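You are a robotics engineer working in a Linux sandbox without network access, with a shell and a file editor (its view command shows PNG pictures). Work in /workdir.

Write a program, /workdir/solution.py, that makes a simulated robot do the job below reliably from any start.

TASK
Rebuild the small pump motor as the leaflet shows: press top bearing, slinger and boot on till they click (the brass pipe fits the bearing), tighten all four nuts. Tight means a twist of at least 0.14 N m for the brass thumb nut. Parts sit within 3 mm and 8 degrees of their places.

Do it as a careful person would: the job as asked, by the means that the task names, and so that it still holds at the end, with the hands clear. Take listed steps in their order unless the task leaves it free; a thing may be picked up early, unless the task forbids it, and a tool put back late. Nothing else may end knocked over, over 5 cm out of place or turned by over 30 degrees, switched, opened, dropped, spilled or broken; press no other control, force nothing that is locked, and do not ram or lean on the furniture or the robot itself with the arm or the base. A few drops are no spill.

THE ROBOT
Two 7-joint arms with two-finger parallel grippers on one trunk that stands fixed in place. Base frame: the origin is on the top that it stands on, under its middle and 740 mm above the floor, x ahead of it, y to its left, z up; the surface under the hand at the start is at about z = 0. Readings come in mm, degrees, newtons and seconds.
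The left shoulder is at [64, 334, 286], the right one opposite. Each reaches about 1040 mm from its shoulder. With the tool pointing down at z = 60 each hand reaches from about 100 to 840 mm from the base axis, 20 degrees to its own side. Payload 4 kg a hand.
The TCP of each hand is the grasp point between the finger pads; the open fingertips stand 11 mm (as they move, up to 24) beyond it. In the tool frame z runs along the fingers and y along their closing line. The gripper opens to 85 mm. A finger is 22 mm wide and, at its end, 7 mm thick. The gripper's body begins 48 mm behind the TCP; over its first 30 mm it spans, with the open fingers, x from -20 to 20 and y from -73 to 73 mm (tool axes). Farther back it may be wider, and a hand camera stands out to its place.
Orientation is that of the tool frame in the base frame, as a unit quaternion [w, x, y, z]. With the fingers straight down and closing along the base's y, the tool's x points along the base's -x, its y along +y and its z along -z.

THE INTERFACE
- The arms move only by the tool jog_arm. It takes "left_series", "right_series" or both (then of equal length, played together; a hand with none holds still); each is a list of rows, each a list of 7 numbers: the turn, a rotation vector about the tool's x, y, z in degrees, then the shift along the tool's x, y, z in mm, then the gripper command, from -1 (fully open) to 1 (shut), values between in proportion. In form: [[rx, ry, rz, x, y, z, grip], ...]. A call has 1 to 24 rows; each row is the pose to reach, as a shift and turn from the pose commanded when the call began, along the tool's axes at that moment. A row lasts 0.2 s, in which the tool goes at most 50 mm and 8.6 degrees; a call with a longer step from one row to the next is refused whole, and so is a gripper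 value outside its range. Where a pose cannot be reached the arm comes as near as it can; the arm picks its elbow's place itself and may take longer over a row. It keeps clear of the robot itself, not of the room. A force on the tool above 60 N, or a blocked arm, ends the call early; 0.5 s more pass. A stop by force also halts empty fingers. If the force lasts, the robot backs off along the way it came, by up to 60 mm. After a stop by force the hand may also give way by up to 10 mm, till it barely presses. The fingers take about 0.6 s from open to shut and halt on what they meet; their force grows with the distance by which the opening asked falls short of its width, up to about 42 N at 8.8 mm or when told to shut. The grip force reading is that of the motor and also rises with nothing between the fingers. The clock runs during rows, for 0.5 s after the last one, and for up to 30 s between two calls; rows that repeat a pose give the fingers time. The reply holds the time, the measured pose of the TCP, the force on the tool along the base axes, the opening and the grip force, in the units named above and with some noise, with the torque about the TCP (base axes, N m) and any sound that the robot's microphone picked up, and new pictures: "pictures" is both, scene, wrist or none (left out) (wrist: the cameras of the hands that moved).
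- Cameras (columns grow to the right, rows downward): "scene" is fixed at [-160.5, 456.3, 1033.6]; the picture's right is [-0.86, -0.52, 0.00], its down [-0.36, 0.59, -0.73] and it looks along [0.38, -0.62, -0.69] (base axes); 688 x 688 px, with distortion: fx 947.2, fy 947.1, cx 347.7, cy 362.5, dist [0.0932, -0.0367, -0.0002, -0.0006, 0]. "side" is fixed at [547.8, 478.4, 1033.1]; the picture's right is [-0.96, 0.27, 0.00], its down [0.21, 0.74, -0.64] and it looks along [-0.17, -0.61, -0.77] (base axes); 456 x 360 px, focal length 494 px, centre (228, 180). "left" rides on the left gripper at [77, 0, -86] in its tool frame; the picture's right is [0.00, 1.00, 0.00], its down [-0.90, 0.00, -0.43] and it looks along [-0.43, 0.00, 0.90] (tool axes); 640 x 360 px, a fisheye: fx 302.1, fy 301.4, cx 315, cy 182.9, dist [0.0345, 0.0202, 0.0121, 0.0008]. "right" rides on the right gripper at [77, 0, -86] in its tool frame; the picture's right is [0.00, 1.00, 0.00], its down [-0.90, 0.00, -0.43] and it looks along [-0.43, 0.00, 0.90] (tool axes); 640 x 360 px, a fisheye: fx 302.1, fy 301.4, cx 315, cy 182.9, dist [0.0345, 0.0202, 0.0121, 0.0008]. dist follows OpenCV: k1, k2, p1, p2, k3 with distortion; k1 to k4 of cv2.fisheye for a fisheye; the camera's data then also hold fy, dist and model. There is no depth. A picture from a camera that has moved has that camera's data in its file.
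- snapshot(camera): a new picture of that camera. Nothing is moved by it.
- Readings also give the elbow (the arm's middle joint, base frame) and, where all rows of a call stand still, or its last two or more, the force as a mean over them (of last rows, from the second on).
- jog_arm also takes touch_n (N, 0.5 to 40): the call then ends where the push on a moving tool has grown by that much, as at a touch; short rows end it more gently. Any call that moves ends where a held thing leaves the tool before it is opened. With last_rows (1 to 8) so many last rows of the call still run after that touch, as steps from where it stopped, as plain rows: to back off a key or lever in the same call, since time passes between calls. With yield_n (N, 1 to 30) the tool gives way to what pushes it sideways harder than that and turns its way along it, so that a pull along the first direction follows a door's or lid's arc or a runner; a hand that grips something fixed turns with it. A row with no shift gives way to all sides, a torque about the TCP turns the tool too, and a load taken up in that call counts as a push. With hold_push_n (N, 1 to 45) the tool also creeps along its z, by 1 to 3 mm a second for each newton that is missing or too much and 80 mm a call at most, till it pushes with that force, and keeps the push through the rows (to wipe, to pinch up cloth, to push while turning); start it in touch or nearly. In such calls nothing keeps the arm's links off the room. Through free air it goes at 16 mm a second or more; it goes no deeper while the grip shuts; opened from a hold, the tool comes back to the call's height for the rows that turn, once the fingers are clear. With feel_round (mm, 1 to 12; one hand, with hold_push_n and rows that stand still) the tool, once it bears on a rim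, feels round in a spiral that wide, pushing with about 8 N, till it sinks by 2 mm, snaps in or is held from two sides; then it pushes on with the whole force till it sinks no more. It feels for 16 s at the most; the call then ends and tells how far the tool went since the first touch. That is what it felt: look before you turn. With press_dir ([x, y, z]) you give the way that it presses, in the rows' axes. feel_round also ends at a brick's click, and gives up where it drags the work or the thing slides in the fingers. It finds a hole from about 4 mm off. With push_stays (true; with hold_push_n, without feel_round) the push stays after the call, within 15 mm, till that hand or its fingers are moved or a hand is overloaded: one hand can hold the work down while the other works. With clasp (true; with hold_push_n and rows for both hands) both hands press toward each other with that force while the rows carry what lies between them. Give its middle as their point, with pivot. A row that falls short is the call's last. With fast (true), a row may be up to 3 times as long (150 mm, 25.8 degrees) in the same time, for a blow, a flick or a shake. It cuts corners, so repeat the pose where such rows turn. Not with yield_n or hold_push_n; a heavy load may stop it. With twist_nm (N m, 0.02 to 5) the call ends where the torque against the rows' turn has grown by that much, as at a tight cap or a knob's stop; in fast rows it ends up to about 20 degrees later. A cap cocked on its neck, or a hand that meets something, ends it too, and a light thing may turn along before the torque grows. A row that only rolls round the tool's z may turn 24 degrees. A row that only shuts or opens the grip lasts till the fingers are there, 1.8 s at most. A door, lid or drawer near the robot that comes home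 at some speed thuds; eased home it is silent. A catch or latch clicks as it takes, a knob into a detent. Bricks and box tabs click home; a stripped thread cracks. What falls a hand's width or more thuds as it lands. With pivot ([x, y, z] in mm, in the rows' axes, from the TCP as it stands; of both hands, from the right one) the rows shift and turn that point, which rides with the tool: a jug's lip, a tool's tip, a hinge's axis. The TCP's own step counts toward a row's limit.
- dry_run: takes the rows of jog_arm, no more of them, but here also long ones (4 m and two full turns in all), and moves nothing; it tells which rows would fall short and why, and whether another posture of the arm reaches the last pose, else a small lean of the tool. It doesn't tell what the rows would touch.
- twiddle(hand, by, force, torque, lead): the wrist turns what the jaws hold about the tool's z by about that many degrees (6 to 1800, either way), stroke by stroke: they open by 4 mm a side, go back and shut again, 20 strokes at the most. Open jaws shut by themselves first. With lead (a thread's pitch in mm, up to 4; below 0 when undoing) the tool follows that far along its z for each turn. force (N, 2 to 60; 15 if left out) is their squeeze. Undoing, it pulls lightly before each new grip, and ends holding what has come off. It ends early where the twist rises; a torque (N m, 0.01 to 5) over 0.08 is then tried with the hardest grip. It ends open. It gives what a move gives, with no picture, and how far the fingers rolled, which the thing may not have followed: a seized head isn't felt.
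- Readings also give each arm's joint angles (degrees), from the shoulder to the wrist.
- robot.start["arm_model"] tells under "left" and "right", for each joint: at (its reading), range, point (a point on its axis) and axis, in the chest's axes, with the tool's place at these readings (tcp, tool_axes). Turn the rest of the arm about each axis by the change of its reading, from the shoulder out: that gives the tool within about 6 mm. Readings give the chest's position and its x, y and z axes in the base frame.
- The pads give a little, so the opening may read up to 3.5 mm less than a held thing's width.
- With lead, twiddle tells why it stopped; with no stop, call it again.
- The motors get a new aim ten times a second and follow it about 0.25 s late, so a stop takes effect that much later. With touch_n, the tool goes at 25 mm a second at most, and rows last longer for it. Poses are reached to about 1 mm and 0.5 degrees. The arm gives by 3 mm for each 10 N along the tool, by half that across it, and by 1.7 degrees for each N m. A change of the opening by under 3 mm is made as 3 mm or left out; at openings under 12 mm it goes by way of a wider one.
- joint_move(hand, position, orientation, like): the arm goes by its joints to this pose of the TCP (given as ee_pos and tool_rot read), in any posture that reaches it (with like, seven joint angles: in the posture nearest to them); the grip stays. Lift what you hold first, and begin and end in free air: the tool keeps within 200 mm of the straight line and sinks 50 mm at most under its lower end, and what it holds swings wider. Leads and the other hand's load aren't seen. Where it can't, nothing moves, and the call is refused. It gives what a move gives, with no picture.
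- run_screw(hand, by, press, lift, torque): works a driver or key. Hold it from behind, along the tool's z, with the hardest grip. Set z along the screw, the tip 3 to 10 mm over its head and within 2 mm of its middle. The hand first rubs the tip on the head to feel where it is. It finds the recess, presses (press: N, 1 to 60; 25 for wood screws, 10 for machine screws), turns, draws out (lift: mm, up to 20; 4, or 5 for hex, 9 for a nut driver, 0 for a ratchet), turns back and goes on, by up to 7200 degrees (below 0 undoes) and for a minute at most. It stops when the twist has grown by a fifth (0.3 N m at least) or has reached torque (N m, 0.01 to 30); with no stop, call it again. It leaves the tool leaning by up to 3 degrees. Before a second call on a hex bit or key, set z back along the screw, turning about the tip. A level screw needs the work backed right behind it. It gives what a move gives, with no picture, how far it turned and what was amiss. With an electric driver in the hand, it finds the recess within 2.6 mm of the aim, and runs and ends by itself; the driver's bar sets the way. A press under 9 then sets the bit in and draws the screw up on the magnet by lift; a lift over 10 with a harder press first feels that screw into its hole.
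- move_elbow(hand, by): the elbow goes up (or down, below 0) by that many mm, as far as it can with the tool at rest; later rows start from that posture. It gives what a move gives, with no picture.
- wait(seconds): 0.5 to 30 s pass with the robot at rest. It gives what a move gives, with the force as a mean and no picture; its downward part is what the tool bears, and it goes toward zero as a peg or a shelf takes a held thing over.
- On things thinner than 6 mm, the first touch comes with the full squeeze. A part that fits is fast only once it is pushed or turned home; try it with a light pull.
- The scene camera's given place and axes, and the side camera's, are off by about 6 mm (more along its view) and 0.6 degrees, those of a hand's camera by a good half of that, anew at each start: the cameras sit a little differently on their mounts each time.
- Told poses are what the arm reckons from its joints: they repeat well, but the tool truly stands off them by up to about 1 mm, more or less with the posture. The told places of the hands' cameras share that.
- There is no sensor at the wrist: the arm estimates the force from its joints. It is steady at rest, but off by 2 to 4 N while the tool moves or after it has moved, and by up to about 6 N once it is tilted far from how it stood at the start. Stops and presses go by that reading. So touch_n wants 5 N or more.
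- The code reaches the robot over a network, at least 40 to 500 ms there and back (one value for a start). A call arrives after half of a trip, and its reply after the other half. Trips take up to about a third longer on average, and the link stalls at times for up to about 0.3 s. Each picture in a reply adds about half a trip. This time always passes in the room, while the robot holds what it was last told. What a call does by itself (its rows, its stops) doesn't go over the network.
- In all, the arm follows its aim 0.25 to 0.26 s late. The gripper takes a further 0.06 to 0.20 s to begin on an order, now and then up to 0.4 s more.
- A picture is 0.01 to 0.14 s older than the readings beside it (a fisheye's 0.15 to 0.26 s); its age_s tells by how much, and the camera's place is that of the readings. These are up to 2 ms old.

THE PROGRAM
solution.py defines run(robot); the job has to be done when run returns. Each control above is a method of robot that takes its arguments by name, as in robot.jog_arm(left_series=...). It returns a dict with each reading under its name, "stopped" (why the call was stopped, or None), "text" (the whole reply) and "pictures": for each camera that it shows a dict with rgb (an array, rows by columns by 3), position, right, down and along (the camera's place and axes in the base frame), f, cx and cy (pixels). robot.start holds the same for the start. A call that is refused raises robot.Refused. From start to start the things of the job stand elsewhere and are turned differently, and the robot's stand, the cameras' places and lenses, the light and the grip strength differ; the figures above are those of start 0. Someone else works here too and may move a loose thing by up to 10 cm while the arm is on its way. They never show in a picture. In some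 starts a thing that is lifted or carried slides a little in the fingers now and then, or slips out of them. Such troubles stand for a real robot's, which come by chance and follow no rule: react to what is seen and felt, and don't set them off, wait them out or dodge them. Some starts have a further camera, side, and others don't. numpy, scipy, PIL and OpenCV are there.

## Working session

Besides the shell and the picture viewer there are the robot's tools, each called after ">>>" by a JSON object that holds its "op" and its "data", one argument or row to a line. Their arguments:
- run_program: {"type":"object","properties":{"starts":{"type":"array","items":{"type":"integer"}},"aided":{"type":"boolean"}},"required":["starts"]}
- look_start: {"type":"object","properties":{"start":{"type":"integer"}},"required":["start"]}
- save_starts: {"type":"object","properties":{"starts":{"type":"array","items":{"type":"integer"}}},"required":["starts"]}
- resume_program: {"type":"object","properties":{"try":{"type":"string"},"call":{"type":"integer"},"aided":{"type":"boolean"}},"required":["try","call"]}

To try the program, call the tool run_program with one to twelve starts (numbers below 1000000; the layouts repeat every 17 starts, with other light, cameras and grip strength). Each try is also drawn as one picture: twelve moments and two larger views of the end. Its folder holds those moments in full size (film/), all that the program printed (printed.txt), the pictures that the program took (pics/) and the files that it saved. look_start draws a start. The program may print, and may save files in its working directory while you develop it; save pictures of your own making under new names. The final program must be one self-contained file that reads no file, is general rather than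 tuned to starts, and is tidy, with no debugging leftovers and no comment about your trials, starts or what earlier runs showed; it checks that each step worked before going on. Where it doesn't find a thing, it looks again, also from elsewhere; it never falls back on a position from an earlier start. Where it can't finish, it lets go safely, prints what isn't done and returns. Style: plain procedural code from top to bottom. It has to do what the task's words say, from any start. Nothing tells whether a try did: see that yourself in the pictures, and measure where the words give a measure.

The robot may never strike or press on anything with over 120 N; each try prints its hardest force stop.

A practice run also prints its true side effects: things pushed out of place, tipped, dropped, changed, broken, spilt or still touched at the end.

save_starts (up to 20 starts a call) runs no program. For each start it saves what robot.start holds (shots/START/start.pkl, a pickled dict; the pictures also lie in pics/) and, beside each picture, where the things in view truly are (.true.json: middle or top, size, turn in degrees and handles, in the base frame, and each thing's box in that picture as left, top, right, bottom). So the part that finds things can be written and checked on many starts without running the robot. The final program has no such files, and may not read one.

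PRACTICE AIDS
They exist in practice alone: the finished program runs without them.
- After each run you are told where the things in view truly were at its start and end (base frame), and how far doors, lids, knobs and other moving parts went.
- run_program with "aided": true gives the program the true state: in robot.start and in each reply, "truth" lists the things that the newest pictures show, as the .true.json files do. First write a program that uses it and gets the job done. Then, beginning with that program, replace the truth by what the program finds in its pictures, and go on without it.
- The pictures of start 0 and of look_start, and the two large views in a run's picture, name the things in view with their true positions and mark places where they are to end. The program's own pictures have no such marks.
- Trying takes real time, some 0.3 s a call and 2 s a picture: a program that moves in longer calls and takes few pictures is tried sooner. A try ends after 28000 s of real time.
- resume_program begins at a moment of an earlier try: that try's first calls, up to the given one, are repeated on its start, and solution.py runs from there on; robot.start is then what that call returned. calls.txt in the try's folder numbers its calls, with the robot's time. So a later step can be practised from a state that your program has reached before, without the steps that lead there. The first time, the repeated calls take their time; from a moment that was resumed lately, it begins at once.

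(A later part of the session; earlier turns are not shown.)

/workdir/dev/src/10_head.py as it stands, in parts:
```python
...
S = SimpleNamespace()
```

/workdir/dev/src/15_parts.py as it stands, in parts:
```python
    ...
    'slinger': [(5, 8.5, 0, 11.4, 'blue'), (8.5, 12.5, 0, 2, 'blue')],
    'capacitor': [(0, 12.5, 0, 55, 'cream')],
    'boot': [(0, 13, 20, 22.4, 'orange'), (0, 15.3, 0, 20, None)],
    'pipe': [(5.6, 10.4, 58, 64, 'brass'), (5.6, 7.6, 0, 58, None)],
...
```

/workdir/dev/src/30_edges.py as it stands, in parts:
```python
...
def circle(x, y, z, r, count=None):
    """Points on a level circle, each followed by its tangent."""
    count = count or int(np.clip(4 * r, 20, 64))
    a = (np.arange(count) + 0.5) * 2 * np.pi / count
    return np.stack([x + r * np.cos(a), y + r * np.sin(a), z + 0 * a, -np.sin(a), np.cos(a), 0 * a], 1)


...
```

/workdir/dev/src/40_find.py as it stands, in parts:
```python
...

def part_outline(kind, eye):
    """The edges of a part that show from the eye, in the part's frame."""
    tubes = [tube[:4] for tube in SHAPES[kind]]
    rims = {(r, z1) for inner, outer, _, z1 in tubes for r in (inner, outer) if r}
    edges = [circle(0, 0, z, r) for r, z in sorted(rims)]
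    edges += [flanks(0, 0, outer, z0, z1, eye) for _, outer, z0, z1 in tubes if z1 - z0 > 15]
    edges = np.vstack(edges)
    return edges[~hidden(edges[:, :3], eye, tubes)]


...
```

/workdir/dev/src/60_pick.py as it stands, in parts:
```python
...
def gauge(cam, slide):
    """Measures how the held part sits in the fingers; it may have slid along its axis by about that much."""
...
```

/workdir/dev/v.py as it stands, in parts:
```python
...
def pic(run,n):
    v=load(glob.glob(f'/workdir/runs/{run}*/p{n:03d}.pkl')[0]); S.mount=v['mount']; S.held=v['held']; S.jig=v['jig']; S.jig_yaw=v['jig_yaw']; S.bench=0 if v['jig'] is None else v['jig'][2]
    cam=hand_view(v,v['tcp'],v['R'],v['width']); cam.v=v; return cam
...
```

```bash
cd /workdir; python3 - <<'E'
p='dev/src/15_parts.py'; s=open(p).read()
s=s.replace("'capacitor': [(0, 12.5, 0, 55, 'cream')],","'capacitor': [(0, 11.5, 54, 55.2, 'cream'), (0, 12.6, 0, 54, None)],")
s=s.replace("'boot': [(0, 13, 20, 22.4, 'orange'), (0, 15.3, 0, 20, None)],","'boot': [(0, 13.3, 19.8, 21.8, 'orange'), (0, 15.5, 0, 19.8, None)],")
open(p,'w').write(s)
p='dev/src/40_find.py'; s=open(p).read()
s=s.replace("""    edges = [circle(0, 0, z, r) for r, z in sorted(rims)]
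""","""    rims |= {(outer, 0) for _, outer, z0, z1 in tubes if z0 == 0 and z1 > FOOT[0]}
    edges = [circle(0, 0, z, r) for r, z in sorted(rims)]
""")
s=s.replace("def part_outline(","FOOT=[8]\ndef part_outline(")
open(p,'w').write(s)
E
cat > dev/t14.py <<'E'
exec(open('dev/v.py').read())
import copy
out=[]
def log(*a): out.append(a)
for run in ('019','018','021'):
  for f in sorted(glob.glob(f'runs/{run}*/p*.pkl')):
    n=int(f[-7:-4]); cam=pic(run,n)
    if S.held is None or cam.tcp[2]<60: continue
    h=copy.deepcopy(S.held); line='%s %2d %-9s'%(run,n,h.kind)
    for foot in (999,8):
        FOOT[0]=foot; S.held=copy.deepcopy(h); S.centres=[0.5,0.5]
        gauge(cam,1.5); line+='  %.2f %-30s %.2f'%(out[-1][2],out[-1][3],out[-1][4])
    print(line)
E
python3 dev/t14.py
```

```text
019  5 bearing    0.76 [0.32, 0.49, 0.52, -0.0]       0.80  0.69 [0.1, 0.5, 0.78, -0.0]         0.76
019 11 stator     0.44 [-0.81, 0.25, 0.4, -0.47]      0.48  0.44 [-0.92, 0.29, 0.48, -0.59]     0.53
019 12 stator     0.42 [0.0, 0.01, 0.13, 0.22]        0.47  0.41 [0.09, -0.01, 0.02, 0.39]      0.48
019 16 rotor      0.61 [-0.26, 0.17, 1.14, 0.21]      0.75  0.61 [-0.26, 0.17, 1.14, 0.21]      0.75
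019 20 fan        0.45 [-0.04, 0.18, -0.82, -0.0]     0.62  0.45 [-0.04, 0.18, -0.82, -0.0]     0.62
019 21 fan        0.34 [-0.12, -0.09, -0.53, 0.0]     0.47  0.34 [-0.12, -0.09, -0.53, 0.0]     0.47
019 25 sleeve     0.77 [0.11, 0.04, 0.43, 0.0]        0.59  0.71 [0.11, 0.04, 0.42, 0.0]        0.54
019 26 sleeve     0.23 [-0.71, -0.08, -0.08, 0.0]     0.47  0.33 [-0.43, -0.03, 0.0, 0.0]       0.43
019 32 bearing    0.80 [0.06, -0.06, 0.2, 0.0]        0.78  0.74 [0.06, -0.05, 0.19, 0.0]       0.77
019 33 bearing    0.63 [0.49, 0.05, -0.06, -0.0]      0.67  0.57 [0.38, 0.05, 0.08, -0.0]       0.61
019 37 pipe       0.71 [0.0, 0.15, -0.79, -0.48]      0.59  0.67 [0.04, 0.14, -0.81, -0.33]     0.55
018  3 spacer     0.51 [0.22, 0.03, 0.43, 0.0]        0.56  0.54 [-0.49, 0.0, 0.08, -0.0]       0.52
018  4 spacer     0.30 [0.19, -0.09, 0.3, 0.0]        0.57  0.34 [0.24, -0.07, 0.27, 0.0]       0.53
018  8 spacer     0.74 [0.13, -0.01, 0.24, 0.0]       0.40  0.71 [-0.22, 0.01, 0.57, -0.0]      0.46
018  9 spacer     0.21 [-0.17, -0.06, -0.14, -0.0]    0.38  0.26 [0.85, -0.02, 0.79, -0.0]      0.59
018 13 spacer     0.48 [0.08, -0.07, 0.32, 0.0]       0.50  0.52 [-0.9, -0.02, 0.04, -0.0]      0.52
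018 14 spacer     0.17 [-0.54, -0.01, -0.19, 0.0]     0.38  0.24 [-0.69, -0.01, -0.09, 0.0]     0.34
018 18 nut        0.79 [-0.38, -0.02, 0.94, 0.0]      0.84  0.79 [-0.38, -0.02, 0.94, 0.0]      0.84
018 19 nut        0.80 [-0.28, -0.07, 0.42, 0.0]      0.80  0.80 [-0.28, -0.07, 0.42, 0.0]      0.80
018 23 nut        0.78 [-0.49, -0.15, 0.38, 0.0]      0.71  0.78 [-0.49, -0.15, 0.38, 0.0]      0.71
018 24 nut        0.74 [-0.12, 0.05, 0.47, 0.0]       0.82  0.74 [-0.12, 0.05, 0.47, 0.0]       0.82
018 28 nut        0.81 [-0.2, -0.21, 1.01, 0.0]       0.76  0.81 [-0.2, -0.21, 1.01, 0.0]       0.76
018 29 nut        0.82 [-0.46, -0.06, 0.44, 0.0]      0.92  0.82 [-0.46, -0.06, 0.44, 0.0]      0.92
018 33 nut        0.79 [-0.8, -0.12, 0.74, 0.0]       0.88  0.79 [-0.8, -0.12, 0.74, 0.0]       0.88
018 34 nut        0.79 [-0.38, -0.03, 0.47, 0.0]      0.92  0.79 [-0.38, -0.03, 0.47, 0.0]      0.92
018 38 slinger    0.65 [0.58, 0.12, -0.28, -0.0]      0.61  0.65 [0.56, 0.13, -0.25, -0.0]      0.64
018 39 slinger    0.33 [-0.15, -0.11, -0.05, -0.0]    0.59  0.34 [-0.17, -0.11, -0.0, -0.0]     0.59
018 43 capacitor  0.49 [-1.33, 0.31, -0.69, 0.43]     0.65  0.51 [-1.6, 0.24, -0.48, 0.15]      0.71
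018 44 capacitor  0.45 [-1.38, 0.38, -1.29, 0.54]     0.63  0.36 [-1.55, 0.41, -1.12, 0.38]     0.56
018 50 boot       0.59 [-1.74, -0.08, -0.98, 0.0]     0.55  0.62 [-2.5, -0.14, -0.26, 0.0]      0.54
021  5 bearing    0.75 [-1.6, 0.46, 0.11, 0.0]        0.83  0.73 [-1.81, 0.48, 0.33, -0.0]      0.81
021  6 bearing    0.57 [0.19, -0.08, -0.24, -0.0]     0.65  0.55 [-0.23, -0.08, 0.17, -0.0]     0.66
021  7 bearing    0.77 [0.01, -0.18, 0.02, -0.0]      0.92  0.76 [-0.32, -0.17, 0.39, -0.0]     0.96
021 10 bearing    0.77 [-0.36, 0.16, 0.4, -0.0]       0.92  0.74 [-0.81, 0.2, 1.0, -0.0]        0.91
021 11 bearing    0.45 [-0.15, 0.22, 0.11, -0.0]      0.65  0.46 [-0.47, 0.26, 0.53, -0.0]      0.61
021 12 bearing    0.77 [-0.26, 0.18, 0.11, -0.0]      0.86  0.73 [-0.55, 0.22, 0.49, -0.0]      0.84
```

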